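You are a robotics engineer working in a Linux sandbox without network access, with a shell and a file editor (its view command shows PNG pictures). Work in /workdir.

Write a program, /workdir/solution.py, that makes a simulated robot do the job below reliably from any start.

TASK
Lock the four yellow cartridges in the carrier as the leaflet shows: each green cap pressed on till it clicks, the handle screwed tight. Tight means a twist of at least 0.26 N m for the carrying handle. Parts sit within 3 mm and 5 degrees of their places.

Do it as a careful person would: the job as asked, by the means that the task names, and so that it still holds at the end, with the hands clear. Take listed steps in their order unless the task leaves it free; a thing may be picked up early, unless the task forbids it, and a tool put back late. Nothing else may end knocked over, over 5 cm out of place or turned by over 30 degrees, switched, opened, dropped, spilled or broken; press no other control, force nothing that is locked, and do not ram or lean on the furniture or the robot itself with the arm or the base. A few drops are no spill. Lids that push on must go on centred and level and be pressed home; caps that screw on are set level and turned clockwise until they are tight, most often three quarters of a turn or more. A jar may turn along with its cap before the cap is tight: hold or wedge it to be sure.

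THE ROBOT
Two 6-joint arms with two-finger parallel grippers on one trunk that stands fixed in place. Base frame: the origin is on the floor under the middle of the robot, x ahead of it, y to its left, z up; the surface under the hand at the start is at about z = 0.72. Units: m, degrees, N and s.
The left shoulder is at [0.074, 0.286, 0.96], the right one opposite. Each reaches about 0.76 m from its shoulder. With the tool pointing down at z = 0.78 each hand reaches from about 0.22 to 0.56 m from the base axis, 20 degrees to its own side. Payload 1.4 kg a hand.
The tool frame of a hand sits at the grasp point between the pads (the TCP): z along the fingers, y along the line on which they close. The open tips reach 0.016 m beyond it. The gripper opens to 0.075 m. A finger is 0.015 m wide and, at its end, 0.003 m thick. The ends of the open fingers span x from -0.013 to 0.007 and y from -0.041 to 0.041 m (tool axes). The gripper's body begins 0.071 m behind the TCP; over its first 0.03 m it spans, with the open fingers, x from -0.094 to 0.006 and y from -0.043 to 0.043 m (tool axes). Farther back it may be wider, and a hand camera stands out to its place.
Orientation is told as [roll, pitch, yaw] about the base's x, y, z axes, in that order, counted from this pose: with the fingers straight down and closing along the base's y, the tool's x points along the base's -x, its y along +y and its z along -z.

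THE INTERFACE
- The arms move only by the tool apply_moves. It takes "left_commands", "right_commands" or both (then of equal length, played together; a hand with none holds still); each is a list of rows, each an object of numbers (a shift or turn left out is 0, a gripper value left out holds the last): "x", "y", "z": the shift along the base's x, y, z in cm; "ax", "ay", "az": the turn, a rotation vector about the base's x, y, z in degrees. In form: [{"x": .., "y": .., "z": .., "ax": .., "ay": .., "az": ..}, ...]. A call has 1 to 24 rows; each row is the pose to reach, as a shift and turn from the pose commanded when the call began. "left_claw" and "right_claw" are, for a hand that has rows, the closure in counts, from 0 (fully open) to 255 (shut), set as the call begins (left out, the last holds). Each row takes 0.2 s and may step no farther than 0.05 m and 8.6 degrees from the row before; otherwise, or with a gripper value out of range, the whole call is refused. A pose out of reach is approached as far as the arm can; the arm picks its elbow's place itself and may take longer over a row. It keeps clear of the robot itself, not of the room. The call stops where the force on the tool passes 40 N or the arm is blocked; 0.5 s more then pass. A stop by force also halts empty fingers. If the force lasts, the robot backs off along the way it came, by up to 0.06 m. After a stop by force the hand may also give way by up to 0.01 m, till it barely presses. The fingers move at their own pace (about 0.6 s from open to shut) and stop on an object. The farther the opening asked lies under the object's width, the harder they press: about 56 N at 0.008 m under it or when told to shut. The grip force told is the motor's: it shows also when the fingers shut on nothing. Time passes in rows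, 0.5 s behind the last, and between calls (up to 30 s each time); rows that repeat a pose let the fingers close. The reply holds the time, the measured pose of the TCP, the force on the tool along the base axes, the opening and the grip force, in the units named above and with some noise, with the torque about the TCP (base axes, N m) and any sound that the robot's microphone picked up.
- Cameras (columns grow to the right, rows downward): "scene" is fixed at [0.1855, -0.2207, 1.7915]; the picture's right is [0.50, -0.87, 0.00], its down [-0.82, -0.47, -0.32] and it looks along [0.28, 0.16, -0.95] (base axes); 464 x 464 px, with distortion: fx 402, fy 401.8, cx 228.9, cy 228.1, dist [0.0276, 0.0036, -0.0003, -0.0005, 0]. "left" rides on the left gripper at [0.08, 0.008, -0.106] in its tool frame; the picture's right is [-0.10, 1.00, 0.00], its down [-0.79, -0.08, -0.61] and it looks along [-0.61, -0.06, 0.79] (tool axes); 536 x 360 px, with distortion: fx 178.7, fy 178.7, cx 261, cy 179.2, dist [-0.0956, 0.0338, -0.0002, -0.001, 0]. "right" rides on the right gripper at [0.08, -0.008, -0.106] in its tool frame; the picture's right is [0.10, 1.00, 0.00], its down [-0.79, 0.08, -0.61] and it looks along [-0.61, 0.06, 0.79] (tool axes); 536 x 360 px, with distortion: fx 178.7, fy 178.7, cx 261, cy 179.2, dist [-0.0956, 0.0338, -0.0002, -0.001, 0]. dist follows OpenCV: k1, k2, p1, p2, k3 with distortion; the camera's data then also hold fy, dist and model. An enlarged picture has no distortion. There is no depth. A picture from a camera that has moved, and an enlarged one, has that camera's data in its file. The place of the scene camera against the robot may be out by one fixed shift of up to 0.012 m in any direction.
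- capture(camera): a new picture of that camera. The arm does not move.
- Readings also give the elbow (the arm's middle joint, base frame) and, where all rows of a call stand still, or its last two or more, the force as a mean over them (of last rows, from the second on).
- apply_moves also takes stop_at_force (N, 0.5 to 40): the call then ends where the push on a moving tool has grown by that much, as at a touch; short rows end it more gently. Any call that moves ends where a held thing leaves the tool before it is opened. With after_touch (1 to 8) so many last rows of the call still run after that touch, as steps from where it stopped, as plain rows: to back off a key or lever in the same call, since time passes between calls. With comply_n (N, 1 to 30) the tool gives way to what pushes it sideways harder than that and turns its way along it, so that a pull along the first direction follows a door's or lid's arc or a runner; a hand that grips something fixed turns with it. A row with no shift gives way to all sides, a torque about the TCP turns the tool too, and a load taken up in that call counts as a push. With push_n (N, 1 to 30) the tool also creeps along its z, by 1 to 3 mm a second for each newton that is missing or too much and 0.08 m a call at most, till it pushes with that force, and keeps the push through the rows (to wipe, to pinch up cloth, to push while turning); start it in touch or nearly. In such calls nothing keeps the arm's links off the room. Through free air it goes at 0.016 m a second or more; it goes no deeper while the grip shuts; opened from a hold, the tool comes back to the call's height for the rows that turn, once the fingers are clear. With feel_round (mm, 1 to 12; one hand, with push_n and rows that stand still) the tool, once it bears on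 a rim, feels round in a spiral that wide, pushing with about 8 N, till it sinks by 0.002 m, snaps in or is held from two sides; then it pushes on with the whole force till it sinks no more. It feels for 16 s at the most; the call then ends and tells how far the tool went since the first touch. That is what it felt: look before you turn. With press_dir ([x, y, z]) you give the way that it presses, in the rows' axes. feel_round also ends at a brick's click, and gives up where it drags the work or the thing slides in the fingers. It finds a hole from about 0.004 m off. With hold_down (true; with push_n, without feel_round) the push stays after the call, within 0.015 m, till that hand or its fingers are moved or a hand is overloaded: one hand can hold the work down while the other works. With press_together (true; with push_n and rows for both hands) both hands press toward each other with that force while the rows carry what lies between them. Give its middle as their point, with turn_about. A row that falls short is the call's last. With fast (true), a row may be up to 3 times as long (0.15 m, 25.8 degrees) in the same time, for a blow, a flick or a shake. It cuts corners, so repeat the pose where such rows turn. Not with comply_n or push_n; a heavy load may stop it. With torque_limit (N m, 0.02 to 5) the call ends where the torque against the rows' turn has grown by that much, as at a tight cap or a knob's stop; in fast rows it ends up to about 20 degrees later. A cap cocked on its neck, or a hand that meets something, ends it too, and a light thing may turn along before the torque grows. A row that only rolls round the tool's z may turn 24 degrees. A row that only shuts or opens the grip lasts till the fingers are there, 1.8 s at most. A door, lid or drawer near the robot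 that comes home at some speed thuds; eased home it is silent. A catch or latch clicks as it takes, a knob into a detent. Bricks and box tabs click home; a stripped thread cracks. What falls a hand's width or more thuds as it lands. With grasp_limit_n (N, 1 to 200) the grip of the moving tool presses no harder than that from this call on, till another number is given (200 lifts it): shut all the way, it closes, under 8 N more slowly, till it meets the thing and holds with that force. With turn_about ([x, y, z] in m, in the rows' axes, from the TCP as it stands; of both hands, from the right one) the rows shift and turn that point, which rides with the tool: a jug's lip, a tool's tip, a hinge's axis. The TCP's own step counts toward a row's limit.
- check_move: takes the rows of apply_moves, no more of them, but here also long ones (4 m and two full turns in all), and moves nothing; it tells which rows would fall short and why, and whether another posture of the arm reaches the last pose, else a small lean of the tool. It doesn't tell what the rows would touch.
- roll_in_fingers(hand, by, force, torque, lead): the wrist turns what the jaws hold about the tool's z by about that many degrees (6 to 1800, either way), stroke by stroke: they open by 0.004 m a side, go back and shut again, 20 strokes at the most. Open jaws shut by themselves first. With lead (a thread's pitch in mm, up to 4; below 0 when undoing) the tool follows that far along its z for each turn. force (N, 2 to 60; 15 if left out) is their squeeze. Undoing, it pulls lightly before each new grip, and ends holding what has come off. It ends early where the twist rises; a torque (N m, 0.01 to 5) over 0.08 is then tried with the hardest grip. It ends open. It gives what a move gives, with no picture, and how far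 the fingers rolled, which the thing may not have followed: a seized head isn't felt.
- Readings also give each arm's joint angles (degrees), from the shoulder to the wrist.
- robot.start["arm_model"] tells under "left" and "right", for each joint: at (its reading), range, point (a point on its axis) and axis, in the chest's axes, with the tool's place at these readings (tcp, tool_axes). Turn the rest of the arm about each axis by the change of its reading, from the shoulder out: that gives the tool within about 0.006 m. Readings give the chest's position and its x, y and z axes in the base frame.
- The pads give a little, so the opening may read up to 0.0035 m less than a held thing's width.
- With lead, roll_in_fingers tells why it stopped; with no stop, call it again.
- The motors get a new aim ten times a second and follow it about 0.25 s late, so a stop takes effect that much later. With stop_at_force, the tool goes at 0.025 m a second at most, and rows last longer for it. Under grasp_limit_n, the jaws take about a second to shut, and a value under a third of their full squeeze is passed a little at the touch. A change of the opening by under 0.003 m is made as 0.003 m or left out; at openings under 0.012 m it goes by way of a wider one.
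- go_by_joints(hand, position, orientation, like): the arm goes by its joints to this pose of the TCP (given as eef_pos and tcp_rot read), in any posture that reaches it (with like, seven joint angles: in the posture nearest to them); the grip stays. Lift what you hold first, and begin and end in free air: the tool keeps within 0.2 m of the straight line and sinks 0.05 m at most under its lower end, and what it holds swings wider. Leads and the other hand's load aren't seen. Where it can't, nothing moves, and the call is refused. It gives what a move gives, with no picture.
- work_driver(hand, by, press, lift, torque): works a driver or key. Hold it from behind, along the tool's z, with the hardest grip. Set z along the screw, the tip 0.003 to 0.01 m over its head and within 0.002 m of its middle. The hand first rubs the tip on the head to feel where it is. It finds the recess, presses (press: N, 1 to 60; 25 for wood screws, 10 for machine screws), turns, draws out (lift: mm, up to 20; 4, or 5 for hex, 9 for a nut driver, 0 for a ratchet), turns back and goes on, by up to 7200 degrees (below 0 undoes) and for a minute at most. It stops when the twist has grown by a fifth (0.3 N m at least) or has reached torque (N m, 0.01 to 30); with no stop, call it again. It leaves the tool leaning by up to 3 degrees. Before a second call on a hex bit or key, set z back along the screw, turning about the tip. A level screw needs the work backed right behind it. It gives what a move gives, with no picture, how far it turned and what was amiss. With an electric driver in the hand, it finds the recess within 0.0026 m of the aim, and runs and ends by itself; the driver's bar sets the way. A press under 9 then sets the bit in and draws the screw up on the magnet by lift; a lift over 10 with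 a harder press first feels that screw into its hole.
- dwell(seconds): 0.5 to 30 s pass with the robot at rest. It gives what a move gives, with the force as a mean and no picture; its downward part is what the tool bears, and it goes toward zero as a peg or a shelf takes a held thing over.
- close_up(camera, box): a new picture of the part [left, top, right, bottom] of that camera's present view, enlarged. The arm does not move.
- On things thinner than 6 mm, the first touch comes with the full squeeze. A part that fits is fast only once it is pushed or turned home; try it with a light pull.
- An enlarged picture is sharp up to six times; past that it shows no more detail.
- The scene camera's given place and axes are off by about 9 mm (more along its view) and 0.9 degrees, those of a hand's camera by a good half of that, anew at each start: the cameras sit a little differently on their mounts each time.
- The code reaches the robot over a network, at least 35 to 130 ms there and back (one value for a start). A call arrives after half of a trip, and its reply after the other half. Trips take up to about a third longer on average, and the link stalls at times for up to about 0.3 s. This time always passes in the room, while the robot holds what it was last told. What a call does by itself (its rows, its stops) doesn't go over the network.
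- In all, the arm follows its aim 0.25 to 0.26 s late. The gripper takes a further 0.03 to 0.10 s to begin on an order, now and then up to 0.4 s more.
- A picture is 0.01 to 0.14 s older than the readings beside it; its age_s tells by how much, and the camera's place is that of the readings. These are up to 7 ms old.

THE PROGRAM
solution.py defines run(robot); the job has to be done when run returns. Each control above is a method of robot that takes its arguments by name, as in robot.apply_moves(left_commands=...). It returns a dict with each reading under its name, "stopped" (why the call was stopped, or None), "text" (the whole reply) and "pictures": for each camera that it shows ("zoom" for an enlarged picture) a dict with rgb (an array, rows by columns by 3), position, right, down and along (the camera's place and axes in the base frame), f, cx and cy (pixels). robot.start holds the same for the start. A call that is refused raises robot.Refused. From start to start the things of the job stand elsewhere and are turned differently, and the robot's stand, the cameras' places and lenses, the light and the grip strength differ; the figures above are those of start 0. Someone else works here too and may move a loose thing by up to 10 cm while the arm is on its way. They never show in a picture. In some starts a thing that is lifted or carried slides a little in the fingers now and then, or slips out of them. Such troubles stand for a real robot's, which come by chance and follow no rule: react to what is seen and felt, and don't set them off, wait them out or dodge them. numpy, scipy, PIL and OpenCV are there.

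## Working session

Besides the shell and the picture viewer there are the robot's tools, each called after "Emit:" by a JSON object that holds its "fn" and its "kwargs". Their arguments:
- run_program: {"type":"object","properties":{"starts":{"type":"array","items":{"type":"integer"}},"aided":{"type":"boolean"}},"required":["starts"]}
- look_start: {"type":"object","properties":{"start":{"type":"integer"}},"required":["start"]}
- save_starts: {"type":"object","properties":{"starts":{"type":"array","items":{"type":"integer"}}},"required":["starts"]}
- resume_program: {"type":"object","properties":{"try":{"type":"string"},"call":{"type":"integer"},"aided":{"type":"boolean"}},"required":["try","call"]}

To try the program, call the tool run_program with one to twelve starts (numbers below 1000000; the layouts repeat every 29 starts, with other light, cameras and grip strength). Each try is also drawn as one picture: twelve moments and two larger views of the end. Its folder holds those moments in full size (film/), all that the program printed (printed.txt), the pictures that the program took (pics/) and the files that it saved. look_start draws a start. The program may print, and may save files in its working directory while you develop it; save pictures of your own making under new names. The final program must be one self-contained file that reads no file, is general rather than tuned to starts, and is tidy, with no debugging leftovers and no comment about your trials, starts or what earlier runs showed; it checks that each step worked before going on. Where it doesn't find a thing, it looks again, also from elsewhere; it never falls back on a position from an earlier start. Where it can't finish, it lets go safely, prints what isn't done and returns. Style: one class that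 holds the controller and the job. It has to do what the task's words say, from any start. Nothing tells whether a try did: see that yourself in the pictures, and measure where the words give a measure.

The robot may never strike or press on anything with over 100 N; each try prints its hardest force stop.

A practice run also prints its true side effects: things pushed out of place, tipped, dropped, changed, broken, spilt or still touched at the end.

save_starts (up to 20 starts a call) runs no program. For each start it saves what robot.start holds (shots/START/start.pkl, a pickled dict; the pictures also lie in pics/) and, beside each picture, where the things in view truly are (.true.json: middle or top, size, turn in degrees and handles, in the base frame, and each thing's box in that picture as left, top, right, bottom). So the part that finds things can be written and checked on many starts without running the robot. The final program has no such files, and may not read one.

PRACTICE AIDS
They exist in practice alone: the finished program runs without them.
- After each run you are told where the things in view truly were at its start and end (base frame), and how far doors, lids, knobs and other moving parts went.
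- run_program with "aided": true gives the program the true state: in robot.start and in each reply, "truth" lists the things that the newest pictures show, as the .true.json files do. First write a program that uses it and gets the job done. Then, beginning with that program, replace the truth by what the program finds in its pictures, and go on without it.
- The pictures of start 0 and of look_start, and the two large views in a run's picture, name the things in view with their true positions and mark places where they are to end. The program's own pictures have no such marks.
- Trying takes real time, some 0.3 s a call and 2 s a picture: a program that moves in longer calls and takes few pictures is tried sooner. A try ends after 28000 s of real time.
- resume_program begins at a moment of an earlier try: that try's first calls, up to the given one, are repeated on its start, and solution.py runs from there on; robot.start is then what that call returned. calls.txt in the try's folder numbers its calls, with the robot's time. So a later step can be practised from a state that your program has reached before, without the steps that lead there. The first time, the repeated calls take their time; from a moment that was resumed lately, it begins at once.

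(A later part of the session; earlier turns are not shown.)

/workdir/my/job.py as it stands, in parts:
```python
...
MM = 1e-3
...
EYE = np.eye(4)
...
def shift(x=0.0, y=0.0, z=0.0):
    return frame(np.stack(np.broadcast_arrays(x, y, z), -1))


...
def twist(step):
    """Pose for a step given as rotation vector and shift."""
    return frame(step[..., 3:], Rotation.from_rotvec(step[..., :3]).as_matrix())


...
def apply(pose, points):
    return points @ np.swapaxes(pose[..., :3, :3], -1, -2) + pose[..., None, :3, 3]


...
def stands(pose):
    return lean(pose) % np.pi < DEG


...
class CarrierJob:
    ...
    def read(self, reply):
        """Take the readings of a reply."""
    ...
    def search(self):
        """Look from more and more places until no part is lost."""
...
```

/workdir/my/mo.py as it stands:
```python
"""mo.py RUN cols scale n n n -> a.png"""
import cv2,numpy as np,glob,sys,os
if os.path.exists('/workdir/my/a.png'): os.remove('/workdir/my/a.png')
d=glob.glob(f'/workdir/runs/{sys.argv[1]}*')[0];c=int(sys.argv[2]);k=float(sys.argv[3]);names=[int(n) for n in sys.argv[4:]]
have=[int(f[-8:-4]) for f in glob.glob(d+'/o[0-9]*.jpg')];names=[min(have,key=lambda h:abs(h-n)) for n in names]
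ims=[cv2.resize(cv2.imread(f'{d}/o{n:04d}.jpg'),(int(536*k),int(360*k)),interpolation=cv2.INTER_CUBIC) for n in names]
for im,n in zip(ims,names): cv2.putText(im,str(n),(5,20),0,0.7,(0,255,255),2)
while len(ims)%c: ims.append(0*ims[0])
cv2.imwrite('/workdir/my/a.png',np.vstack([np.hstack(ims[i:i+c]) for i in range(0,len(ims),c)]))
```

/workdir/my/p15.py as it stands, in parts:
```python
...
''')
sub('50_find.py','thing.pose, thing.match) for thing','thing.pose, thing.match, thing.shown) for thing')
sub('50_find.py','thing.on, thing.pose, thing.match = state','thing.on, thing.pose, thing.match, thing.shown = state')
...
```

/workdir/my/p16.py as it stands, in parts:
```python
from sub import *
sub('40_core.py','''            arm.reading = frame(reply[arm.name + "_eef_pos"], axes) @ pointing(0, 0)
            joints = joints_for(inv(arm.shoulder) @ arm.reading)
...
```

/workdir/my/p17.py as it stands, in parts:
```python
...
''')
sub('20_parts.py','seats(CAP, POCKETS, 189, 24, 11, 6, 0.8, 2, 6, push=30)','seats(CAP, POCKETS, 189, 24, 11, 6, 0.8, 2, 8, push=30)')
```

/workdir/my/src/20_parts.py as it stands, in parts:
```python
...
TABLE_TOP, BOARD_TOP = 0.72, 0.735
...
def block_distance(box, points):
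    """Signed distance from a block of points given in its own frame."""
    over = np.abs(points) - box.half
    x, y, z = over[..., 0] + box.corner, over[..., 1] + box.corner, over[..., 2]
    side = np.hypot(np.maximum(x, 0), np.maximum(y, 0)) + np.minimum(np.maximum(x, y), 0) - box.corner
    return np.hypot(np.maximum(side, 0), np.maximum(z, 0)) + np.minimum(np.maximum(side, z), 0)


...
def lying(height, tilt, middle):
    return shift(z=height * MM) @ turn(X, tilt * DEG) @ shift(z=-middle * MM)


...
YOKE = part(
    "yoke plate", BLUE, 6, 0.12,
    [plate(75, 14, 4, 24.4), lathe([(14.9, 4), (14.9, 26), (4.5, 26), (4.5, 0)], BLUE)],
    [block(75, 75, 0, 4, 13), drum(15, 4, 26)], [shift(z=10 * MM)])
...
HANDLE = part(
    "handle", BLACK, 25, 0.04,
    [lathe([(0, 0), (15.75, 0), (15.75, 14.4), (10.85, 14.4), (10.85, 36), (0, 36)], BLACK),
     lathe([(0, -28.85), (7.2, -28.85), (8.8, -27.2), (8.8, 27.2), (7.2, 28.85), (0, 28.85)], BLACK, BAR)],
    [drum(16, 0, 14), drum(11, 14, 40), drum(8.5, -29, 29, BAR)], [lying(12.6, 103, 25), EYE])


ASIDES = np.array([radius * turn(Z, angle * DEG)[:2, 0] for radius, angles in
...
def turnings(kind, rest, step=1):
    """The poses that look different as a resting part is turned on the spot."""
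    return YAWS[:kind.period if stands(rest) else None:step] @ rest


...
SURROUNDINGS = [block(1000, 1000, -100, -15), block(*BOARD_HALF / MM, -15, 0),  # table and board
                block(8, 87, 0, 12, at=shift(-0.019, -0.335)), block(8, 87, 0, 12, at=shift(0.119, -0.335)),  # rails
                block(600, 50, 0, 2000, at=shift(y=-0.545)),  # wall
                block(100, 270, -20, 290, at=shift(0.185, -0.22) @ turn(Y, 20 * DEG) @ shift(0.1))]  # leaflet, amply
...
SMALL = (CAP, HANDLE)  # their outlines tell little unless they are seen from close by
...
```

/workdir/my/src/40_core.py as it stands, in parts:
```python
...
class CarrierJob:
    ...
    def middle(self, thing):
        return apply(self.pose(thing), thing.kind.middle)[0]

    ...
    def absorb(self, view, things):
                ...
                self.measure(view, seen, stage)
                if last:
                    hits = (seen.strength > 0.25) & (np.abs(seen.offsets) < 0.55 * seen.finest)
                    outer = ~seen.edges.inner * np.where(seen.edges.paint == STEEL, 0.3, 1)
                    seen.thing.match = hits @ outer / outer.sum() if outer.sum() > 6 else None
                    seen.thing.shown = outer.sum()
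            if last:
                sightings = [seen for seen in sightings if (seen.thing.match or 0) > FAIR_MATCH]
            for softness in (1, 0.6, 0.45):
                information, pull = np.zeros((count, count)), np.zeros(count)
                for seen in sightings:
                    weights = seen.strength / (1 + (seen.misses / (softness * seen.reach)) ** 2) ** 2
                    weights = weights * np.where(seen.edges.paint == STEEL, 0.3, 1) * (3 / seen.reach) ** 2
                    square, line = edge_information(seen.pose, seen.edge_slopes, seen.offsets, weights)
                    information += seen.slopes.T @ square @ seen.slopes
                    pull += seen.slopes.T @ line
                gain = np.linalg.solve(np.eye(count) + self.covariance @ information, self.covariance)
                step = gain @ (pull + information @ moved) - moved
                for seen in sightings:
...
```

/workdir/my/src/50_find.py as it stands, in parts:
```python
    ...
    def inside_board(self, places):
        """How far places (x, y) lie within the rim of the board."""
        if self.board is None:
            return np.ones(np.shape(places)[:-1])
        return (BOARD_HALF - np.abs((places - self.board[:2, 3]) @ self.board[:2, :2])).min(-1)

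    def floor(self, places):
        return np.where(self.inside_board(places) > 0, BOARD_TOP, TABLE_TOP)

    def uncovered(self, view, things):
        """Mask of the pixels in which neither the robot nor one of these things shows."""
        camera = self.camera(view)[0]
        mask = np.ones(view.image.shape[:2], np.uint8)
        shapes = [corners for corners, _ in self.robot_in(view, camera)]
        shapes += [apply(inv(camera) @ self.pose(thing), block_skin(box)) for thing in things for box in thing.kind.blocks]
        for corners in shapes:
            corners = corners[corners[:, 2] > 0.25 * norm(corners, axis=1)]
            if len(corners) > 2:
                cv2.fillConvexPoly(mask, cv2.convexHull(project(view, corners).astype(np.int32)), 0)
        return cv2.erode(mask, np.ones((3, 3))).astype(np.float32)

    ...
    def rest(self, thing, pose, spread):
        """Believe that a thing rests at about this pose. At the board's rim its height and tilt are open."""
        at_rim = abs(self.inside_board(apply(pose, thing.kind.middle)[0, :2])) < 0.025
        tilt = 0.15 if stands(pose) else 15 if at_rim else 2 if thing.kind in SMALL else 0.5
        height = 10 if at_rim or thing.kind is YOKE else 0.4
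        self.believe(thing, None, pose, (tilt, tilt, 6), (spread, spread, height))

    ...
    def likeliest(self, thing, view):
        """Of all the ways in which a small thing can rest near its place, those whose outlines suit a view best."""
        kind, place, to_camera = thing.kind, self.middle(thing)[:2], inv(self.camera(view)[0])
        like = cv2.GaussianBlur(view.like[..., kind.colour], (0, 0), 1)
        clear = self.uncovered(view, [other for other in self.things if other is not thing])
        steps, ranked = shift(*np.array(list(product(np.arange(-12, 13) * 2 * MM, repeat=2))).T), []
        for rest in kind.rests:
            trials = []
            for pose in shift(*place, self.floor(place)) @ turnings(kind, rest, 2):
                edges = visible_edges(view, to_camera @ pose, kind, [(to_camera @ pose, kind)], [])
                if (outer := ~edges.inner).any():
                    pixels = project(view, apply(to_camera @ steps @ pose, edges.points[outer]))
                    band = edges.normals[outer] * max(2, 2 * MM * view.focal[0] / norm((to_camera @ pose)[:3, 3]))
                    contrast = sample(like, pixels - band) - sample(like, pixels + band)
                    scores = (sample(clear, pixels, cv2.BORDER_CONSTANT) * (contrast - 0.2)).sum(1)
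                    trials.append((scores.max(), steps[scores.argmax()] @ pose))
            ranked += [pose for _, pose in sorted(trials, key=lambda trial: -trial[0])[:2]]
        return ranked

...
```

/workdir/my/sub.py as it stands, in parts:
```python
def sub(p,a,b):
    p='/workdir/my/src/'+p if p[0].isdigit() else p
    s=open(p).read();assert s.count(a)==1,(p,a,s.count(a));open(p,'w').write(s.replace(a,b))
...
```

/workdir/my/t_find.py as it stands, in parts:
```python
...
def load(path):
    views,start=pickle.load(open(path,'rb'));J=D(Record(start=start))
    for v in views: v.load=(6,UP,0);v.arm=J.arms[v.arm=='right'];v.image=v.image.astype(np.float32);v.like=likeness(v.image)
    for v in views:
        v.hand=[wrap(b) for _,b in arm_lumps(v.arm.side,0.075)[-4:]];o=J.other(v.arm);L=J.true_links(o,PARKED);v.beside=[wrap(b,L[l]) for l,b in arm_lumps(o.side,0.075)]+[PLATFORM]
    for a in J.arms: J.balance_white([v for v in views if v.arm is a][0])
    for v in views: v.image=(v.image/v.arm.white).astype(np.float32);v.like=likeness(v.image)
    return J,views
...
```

```bash
cd /workdir/my; ls ../runs/041_start42/pics | head -20 | tr '\n' ' '; python3 mo.py 041_start42 3 0.9 275 530 536 540 551 552; grep -E "look handle|rivals" ../runs/041_start42/log.txt | head -30 | cut -c1-230
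```

```text
000_left.json 000_left.png 000_right.json 000_right.png 000_scene.json 000_scene.png 001_left.json 001_left.png 003_right.json 003_right.png 008_left.json 008_left.png 010_left.json 010_left.png 013_left.json 013_left.png 015_left.json 015_left.png 018_left.json 018_left.png   #26 t43 rivals handle ['m0.41 f736 ax[-0.5 -0.8]', 'm0.42 f1173 ax[-0.5  0.8]', 'm0.49 f1214 ax[ 1.  -0.2]', 'm0.41 f621 ax[-1.  -0.2]', 'm0.42 f801 ax[ 0.6 -0.7]', 'm0.35 f935 ax[0. 0.]', 'm0.35 f433 ax[0. 0.]']
  #26 t43 rivals handle ['m0.39 f534 ax[0.5 0.8]', 'm0.35 f563 ax[-0.6  0.7]', 'm0.41 f738 ax[-0.8  0.5]', 'm0.50 f1140 ax[ 1.  -0.2]', 'm0.35 f715 ax[0. 0.]', 'm0.35 f536 ax[0. 0.]']
  #26 t43 rivals handle ['m0.31 f346 ax[-1.  0.]', 'm0.18 f325 ax[ 0.3 -0.9]', 'm0.22 f251 ax[0.8 0.5]', 'm0.28 f457 ax[-1.  -0.2]', 'm0.22 f123 ax[0. 1.]', 'm0.27 f414 ax[0. 0.]', 'm0.00 f-71 ax[0. 0.]']
  #26 t43 rivals handle ['m0.34 f167 ax[-1.  0.]', 'm0.18 f209 ax[0.5 0.8]', 'm0.20 f115 ax[ 0.5 -0.8]', 'm0.31 f269 ax[-1.  -0.2]', 'm0.13 f11 ax[-0.8  0.5]', 'm0.26 f165 ax[0. 0.]', 'm0.00 f-52 ax[0. 0.]']
  #26 t43 rivals handle ['m0.15 f210 ax[0.3 0.9]', 'm0.00 f-131 ax[ 0. -1.]', 'm0.16 f125 ax[-0.9 -0.3]', 'm0.00 f-479 ax[ 0.3 -0.9]', 'm0.00 f-353 ax[-0.8  0.5]', 'm0.20 f316 ax[0. 0.]', 'm0.16 f337 ax[0. 0.]']
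  #26 t43 rivals handle ['m0.44 f1103 ax[ 0.5 -0.8]', 'm0.37 f621 ax[-0.8 -0.5]', 'm0.50 f1124 ax[ 0.8 -0.5]', 'm0.37 f646 ax[ 0.6 -0.7]', 'm0.38 f847 ax[0. 0.]', 'm0.32 f626 ax[0. 0.]']
  #26 t43 rivals handle ['m0.41 f763 ax[0. 0.]', 'm0.39 f808 ax[ 0.6 -0.7]', 'm0.43 f611 ax[ 0.8 -0.5]', 'm0.44 f967 ax[0. 0.]', 'm0.33 f619 ax[0. 0.]']
  #26 t43 rivals handle ['m0.32 f262 ax[0. 0.]', 'm0.40 f943 ax[0.3 0.9]', 'm0.42 f954 ax[0. 1.]', 'm0.35 f543 ax[0. 0.]', 'm0.35 f697 ax[0. 0.]']
  #26 t43 rivals handle ['m0.19 f482 ax[0. 0.]', 'm0.24 f476 ax[-0.8  0.5]', 'm0.26 f733 ax[-0.6  0.7]', 'm0.17 f631 ax[0. 0.]', 'm0.20 f657 ax[0. 0.]']
  #26 t43 rivals handle ['m0.14 f358 ax[0. 0.]', 'm0.24 f115 ax[0.6 0.7]', 'm0.25 f394 ax[-0.8  0.5]', 'm0.19 f585 ax[0. 0.]', 'm0.18 f282 ax[0. 0.]']
  #26 t43 rivals handle ['m0.18 f252 ax[0. 0.]', 'm0.31 f266 ax[-1.  -0.2]', 'm0.14 f11 ax[-0.8  0.5]', 'm0.28 f182 ax[0. 0.]', 'm0.00 f-62 ax[0. 0.]']
  #26 t43 rivals handle ['m0.16 f339 ax[0. 0.]', 'm0.22 f275 ax[0. 1.]', 'm0.27 f161 ax[-0.3  0.9]', 'm0.14 f532 ax[0. 0.]', 'm0.16 f603 ax[0. 0.]']
  #535 t671 rivals handle ['m0.78 f10187 ax[ 0.7 -0.3]', 'm0.26 f5550 ax[-0.6  0.7]', 'm0.78 f10176 ax[1.  0.2]', 'm0.27 f4849 ax[0. 0.]', 'm0.35 f4544 ax[0. 0.]']
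  #548 t688 rivals handle ['m0.37 f326 ax[ 0.5 -0.8]', 'm0.36 f235 ax[-0.3  0.9]', 'm0.35 f202 ax[-0.6 -0.7]', 'm0.35 f332 ax[0.3 0.9]', 'm0.33 f278 ax[-0.8 -0.5]', 'm0.34 f340 ax[0. 0.]', 'm0.38 f323 ax[0. 0.]']
  #548 t688 rivals handle ['m0.34 f233 ax[ 0.2 -1. ]', 'm0.26 f239 ax[0.5 0.8]', 'm0.33 f198 ax[-0.9  0.3]', 'm0.37 f336 ax[0.3 0.9]', 'm0.33 f319 ax[ 0.6 -0.7]', 'm0.37 f330 ax[0. 0.]', 'm0.36 f328 ax[0. 0.]']
  #548 t688 rivals handle ['m0.27 f62 ax[-1.  0.]', 'm0.32 f72 ax[1.  0.2]', 'm0.18 f86 ax[ 0.3 -0.9]', 'm0.34 f35 ax[0.8 0.5]', 'm0.29 f101 ax[-0.8  0.5]', 'm0.15 f123 ax[0. 0.]', 'm0.12 f116 ax[0. 0.]']
  #548 t688 rivals handle ['m0.17 f65 ax[-0.6  0.7]', 'm0.48 f301 ax[0.5 0.8]', 'm0.40 f149 ax[ 0. -1.]', 'm0.40 f173 ax[0.6 0.7]', 'm0.35 f90 ax[0.8 0.5]', 'm0.38 f323 ax[0. 0.]', 'm0.34 f340 ax[0. 0.]']
  #548 t688 rivals handle ['m0.27 f80 ax[ 1.  -0.2]', 'm0.24 f64 ax[-0.6  0.7]', 'm0.13 f80 ax[-0.5 -0.8]', 'm0.31 f98 ax[-0.6  0.7]', 'm0.37 f66 ax[ 0.8 -0.5]', 'm0.15 f129 ax[0. 0.]', 'm0.12 f129 ax[0. 0.]']
  #548 t688 rivals handle ['m0.00 f-42 ax[1. 0.]', 'm0.00 f-48 ax[ 0. -1.]', 'm0.00 f-38 ax[-0.6  0.7]', 'm0.00 f-38 ax[-0.6  0.7]', 'm0.00 f-36 ax[-0.8  0.5]', 'm0.00 f-47 ax[0. 0.]', 'm0.00 f-29 ax[0. 0.]']
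  #548 t688 rivals handle ['m0.37 f277 ax[0. 0.]', 'm0.40 f358 ax[0.3 0.9]', 'm0.40 f345 ax[0. 1.]', 'm0.37 f316 ax[0. 0.]', 'm0.38 f337 ax[0. 0.]']
  #548 t688 rivals handle ['m0.32 f196 ax[0. 0.]', 'm0.38 f328 ax[0.3 0.9]', 'm0.38 f234 ax[-0.3  0.9]', 'm0.38 f323 ax[0. 0.]', 'm0.34 f340 ax[0. 0.]']
  #548 t688 rivals handle ['m0.09 f49 ax[0. 0.]', 'm0.28 f84 ax[1.  0.2]', 'm0.27 f42 ax[0.6 0.7]', 'm0.08 f10 ax[0. 0.]', 'm0.16 f20 ax[0. 0.]']
  #548 t688 rivals handle ['m0.00 f-35 ax[0. 0.]', 'm0.00 f-38 ax[-0.6  0.7]', 'm0.00 f-51 ax[0.6 0.7]', 'm0.00 f-47 ax[0. 0.]', 'm0.00 f-29 ax[0. 0.]']
  #548 t688 rivals handle ['m0.14 f58 ax[0. 0.]', 'm0.36 f68 ax[ 0.8 -0.5]', 'm0.36 f67 ax[ 0.6 -0.7]', 'm0.20 f62 ax[0. 0.]', 'm0.11 f65 ax[0. 0.]']
  #548 t688 rivals handle ['m0.12 f71 ax[0. 0.]', 'm0.34 f34 ax[0.8 0.5]', 'm0.32 f43 ax[0.6 0.7]', 'm0.13 f111 ax[0. 0.]', 'm0.15 f123 ax[0. 0.]']
  #552 t703 look handle m0.18 p0.60 err[-20.1 -39.6  21. ] true[162.  -50.  -20.5] tilt 119.2/133 yaw 86.0
  #552 t703 rivals handle ['m0.34 f3198 ax[0.2 0.9]', 'm0.39 f6976 ax[ 0.6 -0.7]', 'm0.43 f6907 ax[ 0.8 -0.5]', 'm0.24 f4842 ax[0. 0.]', 'm0.25 f5269 ax[0. 0.]']
  #553 t703 rivals handle ['m0.25 f208 ax[-0.3  0.9]', 'm0.44 f304 ax[ 0.2 -1. ]', 'm0.54 f329 ax[ 1.  -0.2]', 'm0.36 f386 ax[ 0.6 -0.7]', 'm0.45 f384 ax[ 0.8 -0.5]', 'm0.35 f182 ax[0. 0.]', 'm0.29 f430 ax[0. 0.]']
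  #553 t703 rivals handle ['m0.18 f173 ax[-0.  1.]', 'm0.30 f87 ax[-0.5 -0.8]', 'm0.51 f413 ax[ 0.8 -0.5]', 'm0.36 f386 ax[ 0.6 -0.7]', 'm0.49 f399 ax[ 0.8 -0.5]', 'm0.30 f355 ax[0. 0.]', 'm0.27 f385 ax[0. 0.]']
  #553 t703 rivals handle ['m0.36 f322 ax[ 0.2 -1. ]', 'm0.40 f266 ax[0.3 0.9]', 'm0.37 f211 ax[-1.   0.2]', 'm0.39 f189 ax[-1.   0.2]', 'm0.24 f256 ax[ 0. -1.]', 'm0.15 f233 ax[0. 0.]', 'm0.23 f274 ax[0. 0.]']
```

View /workdir/my/a.png

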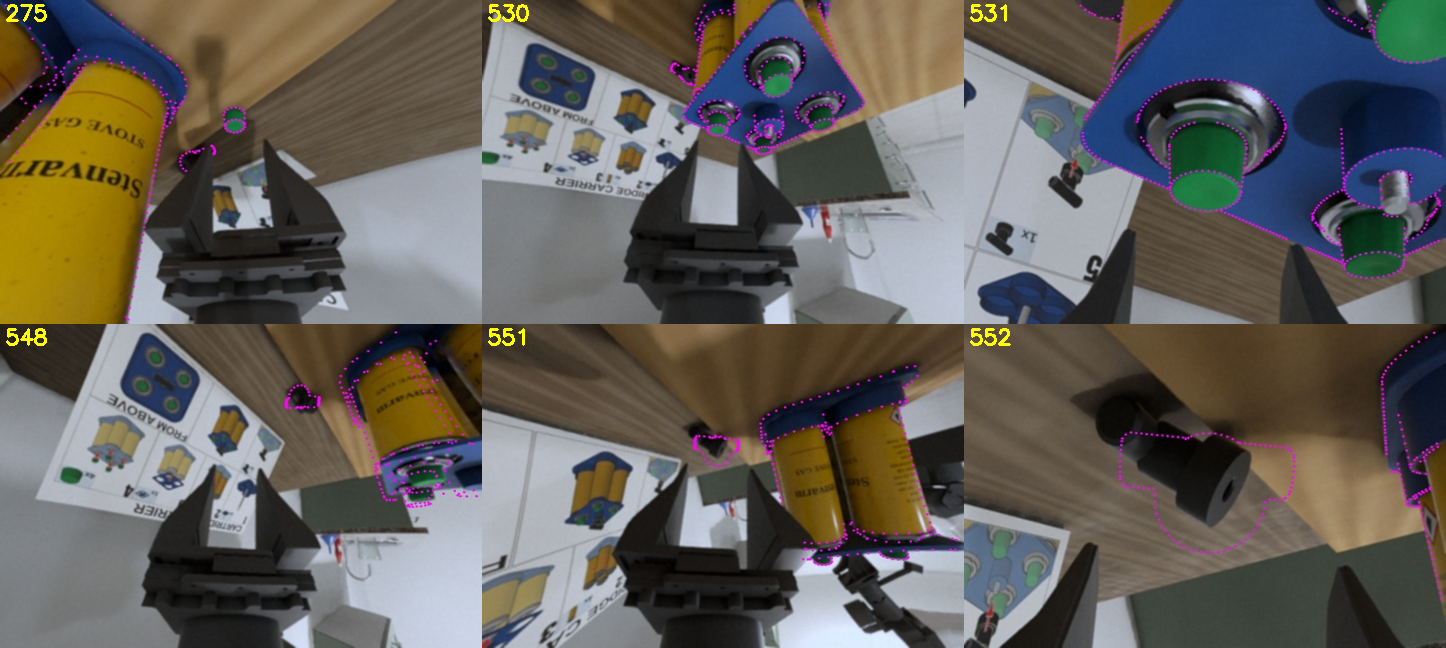

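```bash
cd /workdir/my; cat > p18.py <<'EOF'
from sub import *
sub('20_parts.py','''[lying(12.6, 103, 25), EYE])
''','''[lying(12.6, 103, 25), EYE])
PROPS = [lying(20, tilt, 25) for tilt in (78, 128)]  # the handle may lie half on the table and half on the board
''')
sub('50_find.py','''    def uncovered(''','''    def at_rim(self, thing):
        return thing.on is None and abs(self.inside_board(self.middle(thing)[:2])) < 0.025

    def footing(self, thing):
        """Least gap between a thing and the table or board, and how it changes with the unknowns."""
        skin = apply(inv(self.board) @ thing.pose @ twist(np.vstack([np.zeros(6), 1e-5 * np.eye(6)])), thing.kind.skin)
        gaps = np.min([block_distance(box, apply(inv(box.at), skin)) for box in SURROUNDINGS[:2]], (0, 2))
        slopes = np.zeros(len(self.covariance))
        slopes[thing.slots] = (gaps[1:] - gaps[0]) / 1e-5
        return gaps[0], slopes

    def uncovered(''')
sub('50_find.py','''        at_rim = abs(self.inside_board(apply(pose, thing.kind.middle)[0, :2])) < 0.025
        tilt = 0.15 if stands(pose) else 15 if at_rim else 2 if thing.kind in SMALL else 0.5
        height = 10 if at_rim or thing.kind is YOKE else 0.4
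''','''        thing.on, thing.pose = None, pose
        tilt = 0.15 if stands(pose) else 15 if self.at_rim(thing) else 2 if thing.kind in SMALL else 0.5
        height = 10 if self.at_rim(thing) or thing.kind is YOKE else 0.4
''')
sub('40_core.py','''            for softness in (1, 0.6, 0.45):
                information, pull = np.zeros((count, count)), np.zeros(count)
''','''            footings = [self.footing(seen.thing) for seen in sightings if seen.thing.kind in SMALL and self.at_rim(seen.thing)]
            for softness in (1, 0.6, 0.45):
                information, pull = np.zeros((count, count)), np.zeros(count)
                for gap, slopes in footings:
                    information += np.outer(slopes, slopes) / (3 * MM) ** 2
                    pull -= slopes * gap / (3 * MM) ** 2
''')
sub('50_find.py','''        for rest in kind.rests:
            trials = []
            for pose in shift(*place, self.floor(place)) @ turnings(kind, rest, 2):''','''        rests = [(self.floor(place), rest) for rest in kind.rests]
        for height, rest in rests + [(TABLE_TOP, rest) for rest in PROPS if kind is HANDLE and self.at_rim(thing)]:
            trials = []
            for pose in shift(*place, height) @ turnings(kind, rest, 2):''')
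EOF
python3 p18.py && python3 build.py; export OMP_NUM_THREADS=1; (python3 t_find.py 13 14 12 15 > /tmp/f1.txt &  python3 t_drop.py 041_start42 $(ls ../runs/041_start42/look05[4-9]*.pkl ../runs/041_start42/look06*.pkl | sed 's/.*look\(.*\).pkl/\1/'); wait; cat /tmp/f1.txt); python3 t_drop.py 040_start39 404 410 411 416 421
```

```text
2029 lines
0548 [] ['m0.8222222222222222 err[-13.7  -9.3  -0.3] true[162.  -50.  -20.5] tilt 134.1/133 yaw 86.0'] 8.0s
0552 ['handle'] ['m1.0 err[-0.8 -3.4  0. ] true[162.  -50.  -20.5] tilt 133.7/133 yaw 86.0'] 1.7s
0553 [] ['m0.9607843137254902 err[-0.3 -2.  -0.3] true[162.  -50.  -20.5] tilt 132.6/133 yaw 86.0'] 1.0s
0573 [] ['m0.6341463414634146 err[26.4 22.  -6.1] true[162.  -50.  -20.5] tilt 102.8/133 yaw 86.0'] 4.8s
0578 ['handle'] ['m0.04807692307692308 err[26.6 21.9 -6.2] true[162.  -50.  -20.5] tilt 102.8/133 yaw 86.0'] 1.1s
0579 [] ['m0.88 err[-0.7 -0.3 -0.2] true[162.  -50.  -20.5] tilt 131.1/133 yaw 86.0'] 3.3s
0595 [] ['m0.7959183673469388 err[-32.6 -37.4  16.7] true[162.  -50.  -20.5] tilt 132.4/133 yaw 86.0'] 7.6s
0614 [] ['m0.7954545454545454 err[-14.3  -9.3  -0.3] true[162.  -50.  -20.5] tilt 134.6/133 yaw 86.0'] 8.1s
0633 [] ['m0.6744186046511628 err[-33.2 -50.2  17.6] true[162.  -50.  -20.5] tilt 0.0/133 yaw 86.0'] 7.5s
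13 han 1.0(t1,h0) [0.82, 0.92, 0.72, 0.79, 0.64, 0.79, 0.69, 0.84, 0.6] 10s
14 han 1.8(t2,h-0) [0.9, 0.74, 0.47, 0.88, 1.0, 0.81, 0.9, 0.8, 0.7] 10s
12 han 2.0(t-1,h-1) [0.0, 0.54, 0.98, 1.0, 0.9, 0.94, 0.9] 9s
15 han 1.6(t-6,h1) cap 1.4(t-180,h26) [0.2, 0.0, 0.88, 0.91, 0.63, 0.87, 1.0] 9s
404 [] ['m0.96 err[-0.6  0.4  0.3] true[  92.  -125.    -0.5] tilt 0.0/0 yaw 22.0'] 0.7s
410 ['handle'] ['m0.9375 err[-1.4  0.6  0.3] true[  92.  -125.    -0.5] tilt 0.1/0 yaw 22.0'] 1.2s
411 [] ['m0.8571428571428571 err[ 13.7   3.5 -14.9] true[  92.  -125.    -0.5] tilt 0.0/0 yaw 22.0'] 1.0s
416 [] ['m0.972972972972973 err[-1.1 -1.4  0.4] true[  92.  -125.    -0.5] tilt 0.0/0 yaw 22.0'] 1.2s
421 [] ['m0.96 err[-0.7 -0.3  0.4] true[  92.  -125.    -0.5] tilt 0.0/0 yaw 22.0'] 0.7s
```

```bash
cd /workdir/my; cat t_cap.py; OMP_NUM_THREADS=1 python3 t_cap.py 041_start42 | cut -c1-200; grep -E "look cap" ../runs/041_start42/log.txt | awk -F'#' '{split($2,a," "); if (a[1]+0>275 && a[1]+0<460) print}' | cut -c1-190; python3 mo.py 041_start42 3 0.95 286 287 303 325 348 349
```

```text
import pickle,sys,numpy as np,re
np.set_printoptions(precision=1,suppress=True,linewidth=220)
for run in sys.argv[1:]:
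    L=pickle.load(open(f'/workdir/runs/{run}/log.pkl','rb'));txt=open(f'/workdir/runs/{run}/log.txt').read()
    i0=int(re.search(r'#(\d+) t\d+ SEATED yoke',txt).group(1))
    calls=[int(x) for x in re.findall(r'#(\d+) t\d+ (?:press|sunk)',txt) if int(x)>i0]
    last=0
    for i in calls:
        n,k,o=L[i-1];h='left' if 'left_commands' in k else 'right';T=o['truth'];p=np.array(o[h+'_eef_pos'])
        caps=[t for t in T if 'cap' in t['name']];cans=[t for t in T if 'gas' in t['name']]
        if not caps or not cans: continue
        c=min(caps,key=lambda t:np.linalg.norm(p-t['centre']));g=min(cans,key=lambda t:np.linalg.norm(np.array(c['centre'])-t['centre']))
        if i>last+1: print()
        last=i
        print(run,i,h[0],(np.array(c['centre'])-g['centre'])*1000,c['tilt'],'can',np.array(g['centre'])*1000,g['tilt'],'F',o[h+'_ft_force'],o.get('heard') or '',(o.get('stopped') or '')[:30])
print(c,g)

041_start42 223 r [-2.  1. 98.] 0 can [366. -20. 838.] 0 F [2.2, 1.3, 0.0]  
041_start42 224 r [ 0.  0. 94.] 0 can [365. -20. 839.] 0 F [-5.3, -4.6, -4.1] snap 

041_start42 265 r [-1.  1. 96.] 1 can [366.  60. 839.] 1 F [2.8, 3.8, 1.1]  
041_start42 266 r [ 0.  0. 94.] 0 can [366.  60. 839.] 0 F [-8.9, -12.2, -4.6] snap 

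041_start42 293 l [-3.  0. 95.] 1 can [446. -20. 838.] 0 F [-0.8, -0.1, -0.5]  
041_start42 294 l [-3.  0. 97.] 0 can [446. -20. 838.] 0 F [-7.7, 6.3, -4.7]  

041_start42 298 l [-5.  0. 98.] 0 can [446. -20. 838.] 0 F [1.7, -1.4, 1.5]  
041_start42 299 l [-4. -1. 97.] 2 can [446. -20. 838.] 0 F [-4.4, 4.0, -2.7]  

041_start42 311 l [-3.  2. 98.] 2 can [446. -20. 838.] 0 F [-1.0, 0.2, -0.7]  
041_start42 312 l [-3.  1. 95.] 0 can [446. -20. 838.] 0 F [-0.8, 1.2, -0.2]  

041_start42 320 l [-1.  4. 97.] 0 can [445. -20. 839.] 0 F [4.8, -3.8, 1.9]  
041_start42 321 l [ 1.  0. 96.] 1 can [446. -20. 839.] 0 F [-1.1, 1.4, 1.1]  stopped in row 10 (left hand):

041_start42 331 l [-4.  4. 97.] 0 can [446. -20. 839.] 0 F [-3.2, 2.0, -1.3]  
041_start42 332 l [-2.  2. 97.] 6 can [446. -20. 839.] 0 F [-0.5, 1.2, 0.4]  stopped in row 9 (left hand): 

041_start42 344 l [-3.  5. 99.] 5 can [446. -20. 838.] 0 F [0.2, -0.6, 0.1]  
041_start42 345 l [-1.  3. 98.] 9 can [446. -20. 838.] 0 F [-0.7, 0.2, 1.3]  stopped in row 8 (left hand): 

041_start42 353 l [-1.  4. 95.] 8 can [446. -20. 839.] 0 F [3.5, -2.6, 1.7]  
041_start42 354 l [ 3.  1. 95.] 1 can [446. -20. 838.] 0 F [-0.2, 0.1, 1.6]  stopped in row 9 (left hand): 

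041_start42 360 l [-2.  4. 98.] 0 can [446. -20. 838.] 0 F [4.6, -2.9, 3.0]  
041_start42 361 l [ 1.  2. 99.] 4 can [446. -20. 838.] 0 F [0.3, 0.9, 0.7]  stopped in row 9 (left hand): 

041_start42 373 l [-5.  1. 98.] 2 can [446. -20. 838.] 0 F [-0.9, 0.0, -1.1]  
041_start42 374 l [ 0.  0. 98.] 6 can [445. -21. 839.] 0 F [0.7, -0.1, 1.3]  stopped in row 9 (left hand): 

041_start42 384 l [-4.  4. 97.] 5 can [445. -21. 839.] 0 F [3.1, -2.6, 1.8]  
041_start42 385 l [-1.  1. 99.] 6 can [446. -20. 838.] 0 F [-0.7, 0.9, 0.4]  stopped in row 9 (left hand): 

041_start42 394 l [-6.  2. 98.] 4 can [446. -20. 838.] 0 F [2.7, -2.5, 1.6]  
041_start42 395 l [-1.  0. 97.] 9 can [445. -20. 839.] 0 F [-0.6, 0.1, 0.0]  stopped in row 9 (left hand): 

041_start42 408 l [-5.  4. 96.] 8 can [445. -20. 839.] 0 F [10.7, -8.5, 4.2]  
041_start42 409 l [-1.  1. 97.] 10 can [445. -20. 839.] 0 F [0.5, -0.1, 1.2]  stopped in row 9 (left hand): 

041_start42 419 l [ -7.   5. 103.] 8 can [446. -20. 839.] 0 F [-10.1, 6.8, -2.1]  

041_start42 429 l [-6.  4. 97.] 8 can [446. -20. 839.] 0 F [2.0, -1.7, -0.2]  
041_start42 430 l [-1.  1. 97.] 10 can [445. -20. 839.] 0 F [0.1, 0.5, 0.7]  stopped in row 9 (left hand): 

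041_start42 445 l [-6.  4. 96.] 7 can [445. -20. 839.] 0 F [4.3, -2.9, 2.5]  
041_start42 446 l [-1.  0. 97.] 9 can [445. -20. 839.] 0 F [1.0, 0.2, 1.5]  stopped in row 9 (left hand): 

041_start42 455 l [ -8.   5. 103.] 7 can [445. -20. 839.] 0 F [-1.0, -0.2, 1.8]  

041_start42 468 l [ 39. 183. -93.] 6 can [366.  60. 838.] 0 F [-5.0, 2.0, 6.0]  

041_start42 495 l [ 0.  0. 97.] 1 can [445.  59. 839.] 0 F [1.5, -0.5, 1.5]  
041_start42 496 l [ 0.  1. 94.] 0 can [446.  59. 839.] 0 F [-7.4, 3.5, -4.0] snap 

041_start42 525 r [ 0.  0. 95.] 1 can [445. -20. 839.] 0 F [3.2, 1.7, 2.6]  
041_start42 526 r [ 0.  0. 95.] 0 can [446. -20. 838.] 0 F [1.1, 1.6, 1.8] snap 
{'name': 'green stem cap', 'centre': [0.446, -0.02, 0.933], 'size': [0.025, 0.025, 0.018], 'yaw': 7.0, 'tilt': 0, 'foot_top_z': [0.924, 0.942]} {'name': 'yellow gas cartridge', 'centre': [0.446, -0.02
  #276 t381 look cap m1.00 p0.97 err[ 0.5 -0.2 -1.7] true[140.  71.   0.] tilt 0.1/0 yaw 25.0 BAD handle 0.26/34/p0.90
  #279 t382 look cap m1.00 p0.98 err[ 0.4 -0.1 -1.6] true[140.  71.   0.] tilt 0.1/0 yaw 25.0 BAD handle 0.37/27/p0.89
  #284 t387 look cap m1.00 p0.96 err[ 1.  -0.5 -1.4] true[141.  69.  36.] tilt 0.2/1 yaw 26.0 hand[ 5.9  0.4 21.6] BAD handle 0.29/68/p0.91
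  #287 t391 look cap m0.97 p0.98 err[ 1.5 -0.5 -1.3] true[ 38. -40. 221.] tilt 0.7/1 yaw 31.0 hand[ 6.   0.4 21.4]
  #302 t412 look cap m0.85 p0.98 err[ 2.  -0.1 -1.1] true[ 37. -41. 215.] tilt 0.6/2 yaw 32.0 hand[ 6.1  0.5 21. ]
  #324 t437 look cap m0.93 p0.98 err[ 1.2 -0.7 -0.7] true[ 41. -39. 215.] tilt 1.3/1 yaw 32.0 hand[ 6.2  0.5 20.7]
  #349 t464 look cap m0.62 p0.99 err[ 1.1 -1.2 -1.8] true[ 34. -31. 211.] tilt 2.2/6 yaw 33.0 hand[ 6.1  0.5 20.6]
  #364 t483 look cap m0.59 p0.98 err[ 1.7 -0.8 -2.6] true[ 42. -38. 222.] tilt 2.0/4 yaw 33.0 hand[ 5.3  0.5 20.1]
  #388 t507 look cap m0.70 p0.99 err[ 2.1 -0.8 -1.7] true[ 40. -38. 219.] tilt 1.7/6 yaw 33.0 hand[ 5.   0.5 19.5]
  #412 t533 look cap m0.59 p0.99 err[ 2.  -1.2 -1.8] true[ 38. -37. 216.] tilt 1.7/9 yaw 33.0 hand[ 5.   0.5 19.3]
  #433 t555 look cap m0.65 p0.99 err[ 2.2 -0.8 -1.7] true[ 39. -38. 220.] tilt 2.8/10 yaw 34.0 hand[ 4.8  0.5 19.1]
  #458 t580 look cap m0.67 p0.99 err[ 2.  -0.  -1.9] true[ 33. -36. 220.] tilt 1.0/8 yaw 33.0 hand[ 4.9  0.5 18.9]
```

View /workdir/my/a.png

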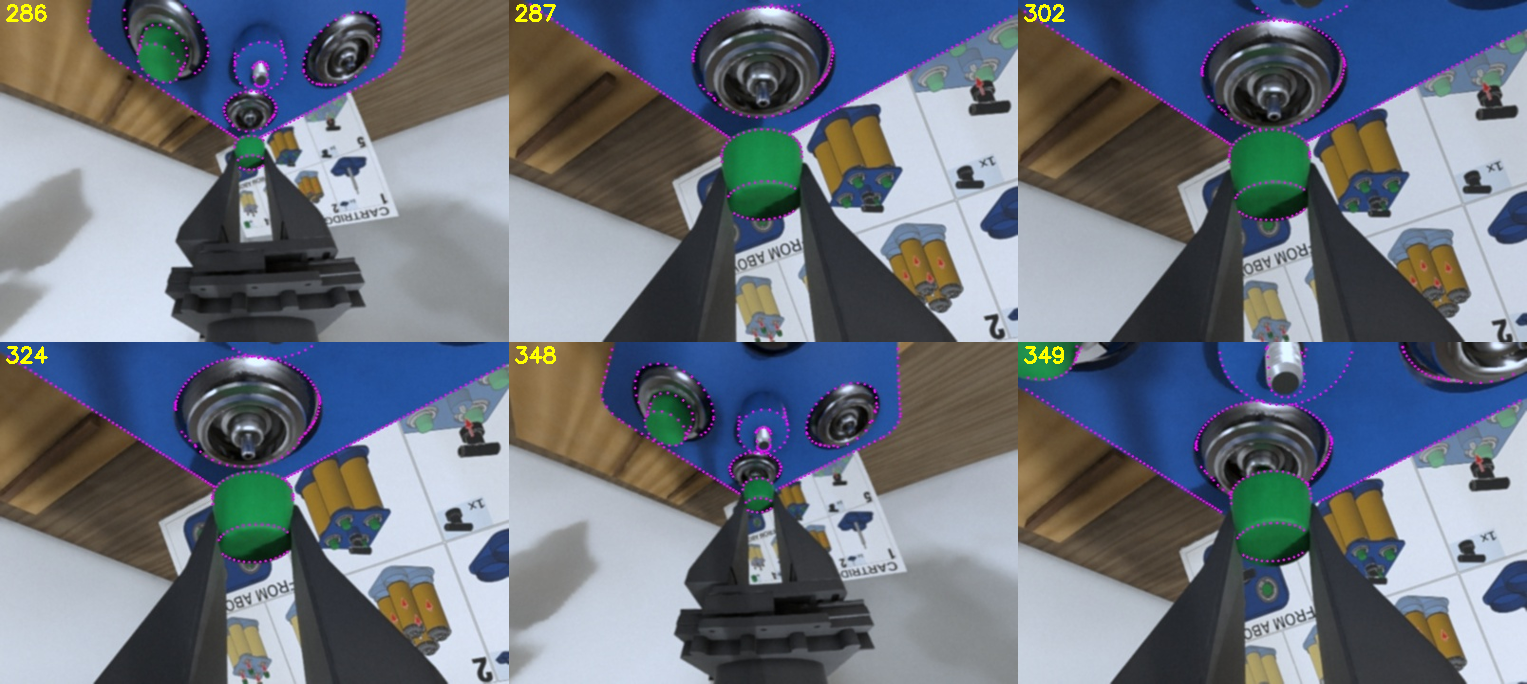

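```bash
cd /workdir/my; cat > t_cap2.py <<'EOF'
import pickle,sys,numpy as np,re,glob,collections
np.set_printoptions(precision=1,suppress=True,linewidth=220)
rows=[];seq=collections.Counter()
for d in sorted(sum([glob.glob(f'/workdir/runs/{p}') for p in sys.argv[1:]],[])):
    try: L=pickle.load(open(d+'/log.pkl','rb'));txt=open(d+'/log.txt').read();i0=int(re.search(r'#(\d+) t\d+ SEATED yoke',txt).group(1))
    except Exception: continue
    if 'truth' not in L[-1][2]: continue
    n=0
    for i in [int(x) for x in re.findall(r'#(\d+) t\d+ press',txt) if int(x)>i0]:
        def off(o,h):
            T=o['truth'];p=np.array(o[h+'_eef_pos']);caps=[t for t in T if 'cap' in t['name']];cans=[t for t in T if 'gas' in t['name']]
            c=min(caps,key=lambda t:np.linalg.norm(p-t['centre']));g=min(cans,key=lambda t:np.linalg.norm(np.array(c['centre'])-t['centre']))
            return (np.array(c['centre'])-g['centre'])*1000,c['tilt']
        k,o=L[i-1][1:];h='left' if 'left_commands' in k else 'right'
        try: (a,ta),(b,tb)=off(L[i-2][2],h),off(o,h)
        except Exception: continue
        snap=bool(o.get('heard'));n+=1
        rows.append((d[14:],i,n,np.hypot(*a[:2]),ta,np.hypot(*b[:2]),tb,b[2],snap,(o.get('stopped') or '')[-12:]))
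        if snap: seq[n]+=1;n=0
print(sorted(seq.items()))
for lo,hi in((0,.5),(.5,1.2),(1.2,1.6),(1.6,2.1),(2.1,2.5),(2.5,3.1),(3.1,4.1),(4.1,9)):
    r=[x for x in rows if lo<=x[3]<hi and x[4]<=3];print(lo,hi,len(r),sum(x[8] for x in r))
for x in rows:
    if not x[8] and x[2]<=2: print(*[round(v,1) if isinstance(v,float) else v for v in x])
EOF
python3 t_cap2.py '03[3-9]*' '04*'
```

```text
[(1, 100), (2, 14), (3, 2), (4, 1), (6, 1), (7, 2), (15, 1)]
0 0.5 47 46
0.5 1.2 45 44
1.2 1.6 15 13
1.6 2.1 5 4
2.1 2.5 13 5
2.5 3.1 4 0
3.1 4.1 9 1
4.1 9 14 0
033_start3 402 1 4.5 1 6.7 1 97.0 False 
033_start3 414 2 2.2 2 1.0 1 96.0 False 
035_start0 425 1 0.0 2 2.8 0 95.0 False 
035_start13 366 1 2.2 2 4.1 1 95.0 False 
035_start15 315 1 3.2 2 3.2 1 95.0 False 
035_start15 327 2 2.2 1 1.0 1 96.0 False 
038_start29 307 1 2.2 1 3.2 0 94.0 False 
038_start32 425 1 3.0 1 1.0 1 97.0 False 
038_start32 437 2 2.2 1 1.4 1 97.0 False 
038_start44 356 1 4.1 1 5.0 0 97.0 False 
039_start35 292 1 1.4 1 3.0 0 95.0 False 
039_start36 229 1 2.0 0 3.6 12 96.0 False 
039_start36 235 2 2.8 12 3.6 8 97.0 False 
039_start48 306 1 2.2 0 2.0 0 95.0 False 
040_start39 289 1 1.0 0 1.0 0 94.0 False 
040_start39 366 1 3.6 1 3.6 1 98.0 False 
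040_start41 293 1 2.8 4 3.6 1 95.0 False 
040_start41 306 2 6.3 2 7.3 2 98.0 False 
040_start41 418 1 3.6 1 3.2 0 95.0 False 
040_start41 434 2 4.5 1 4.1 2 94.0 False 
040_start46 327 1 4.0 2 4.1 0 94.0 False 
040_start47 237 1 1.4 2 1.0 0 94.0 False 
041_start31 270 1 2.2 1 2.2 0 95.0 False 
041_start39 339 1 4.5 2 4.5 2 98.0 False 
041_start41 258 1 2.8 1 4.2 10 96.0 False 
041_start41 265 2 2.2 10 2.2 0 95.0 False 
041_start42 294 1 3.0 1 3.0 0 97.0 False 
041_start42 299 2 5.0 0 4.1 2 97.0 False 
041_start61 303 1 2.2 2 1.0 10 96.0 False 
041_start64 303 1 2.8 0 2.8 0 95.0 False 
```

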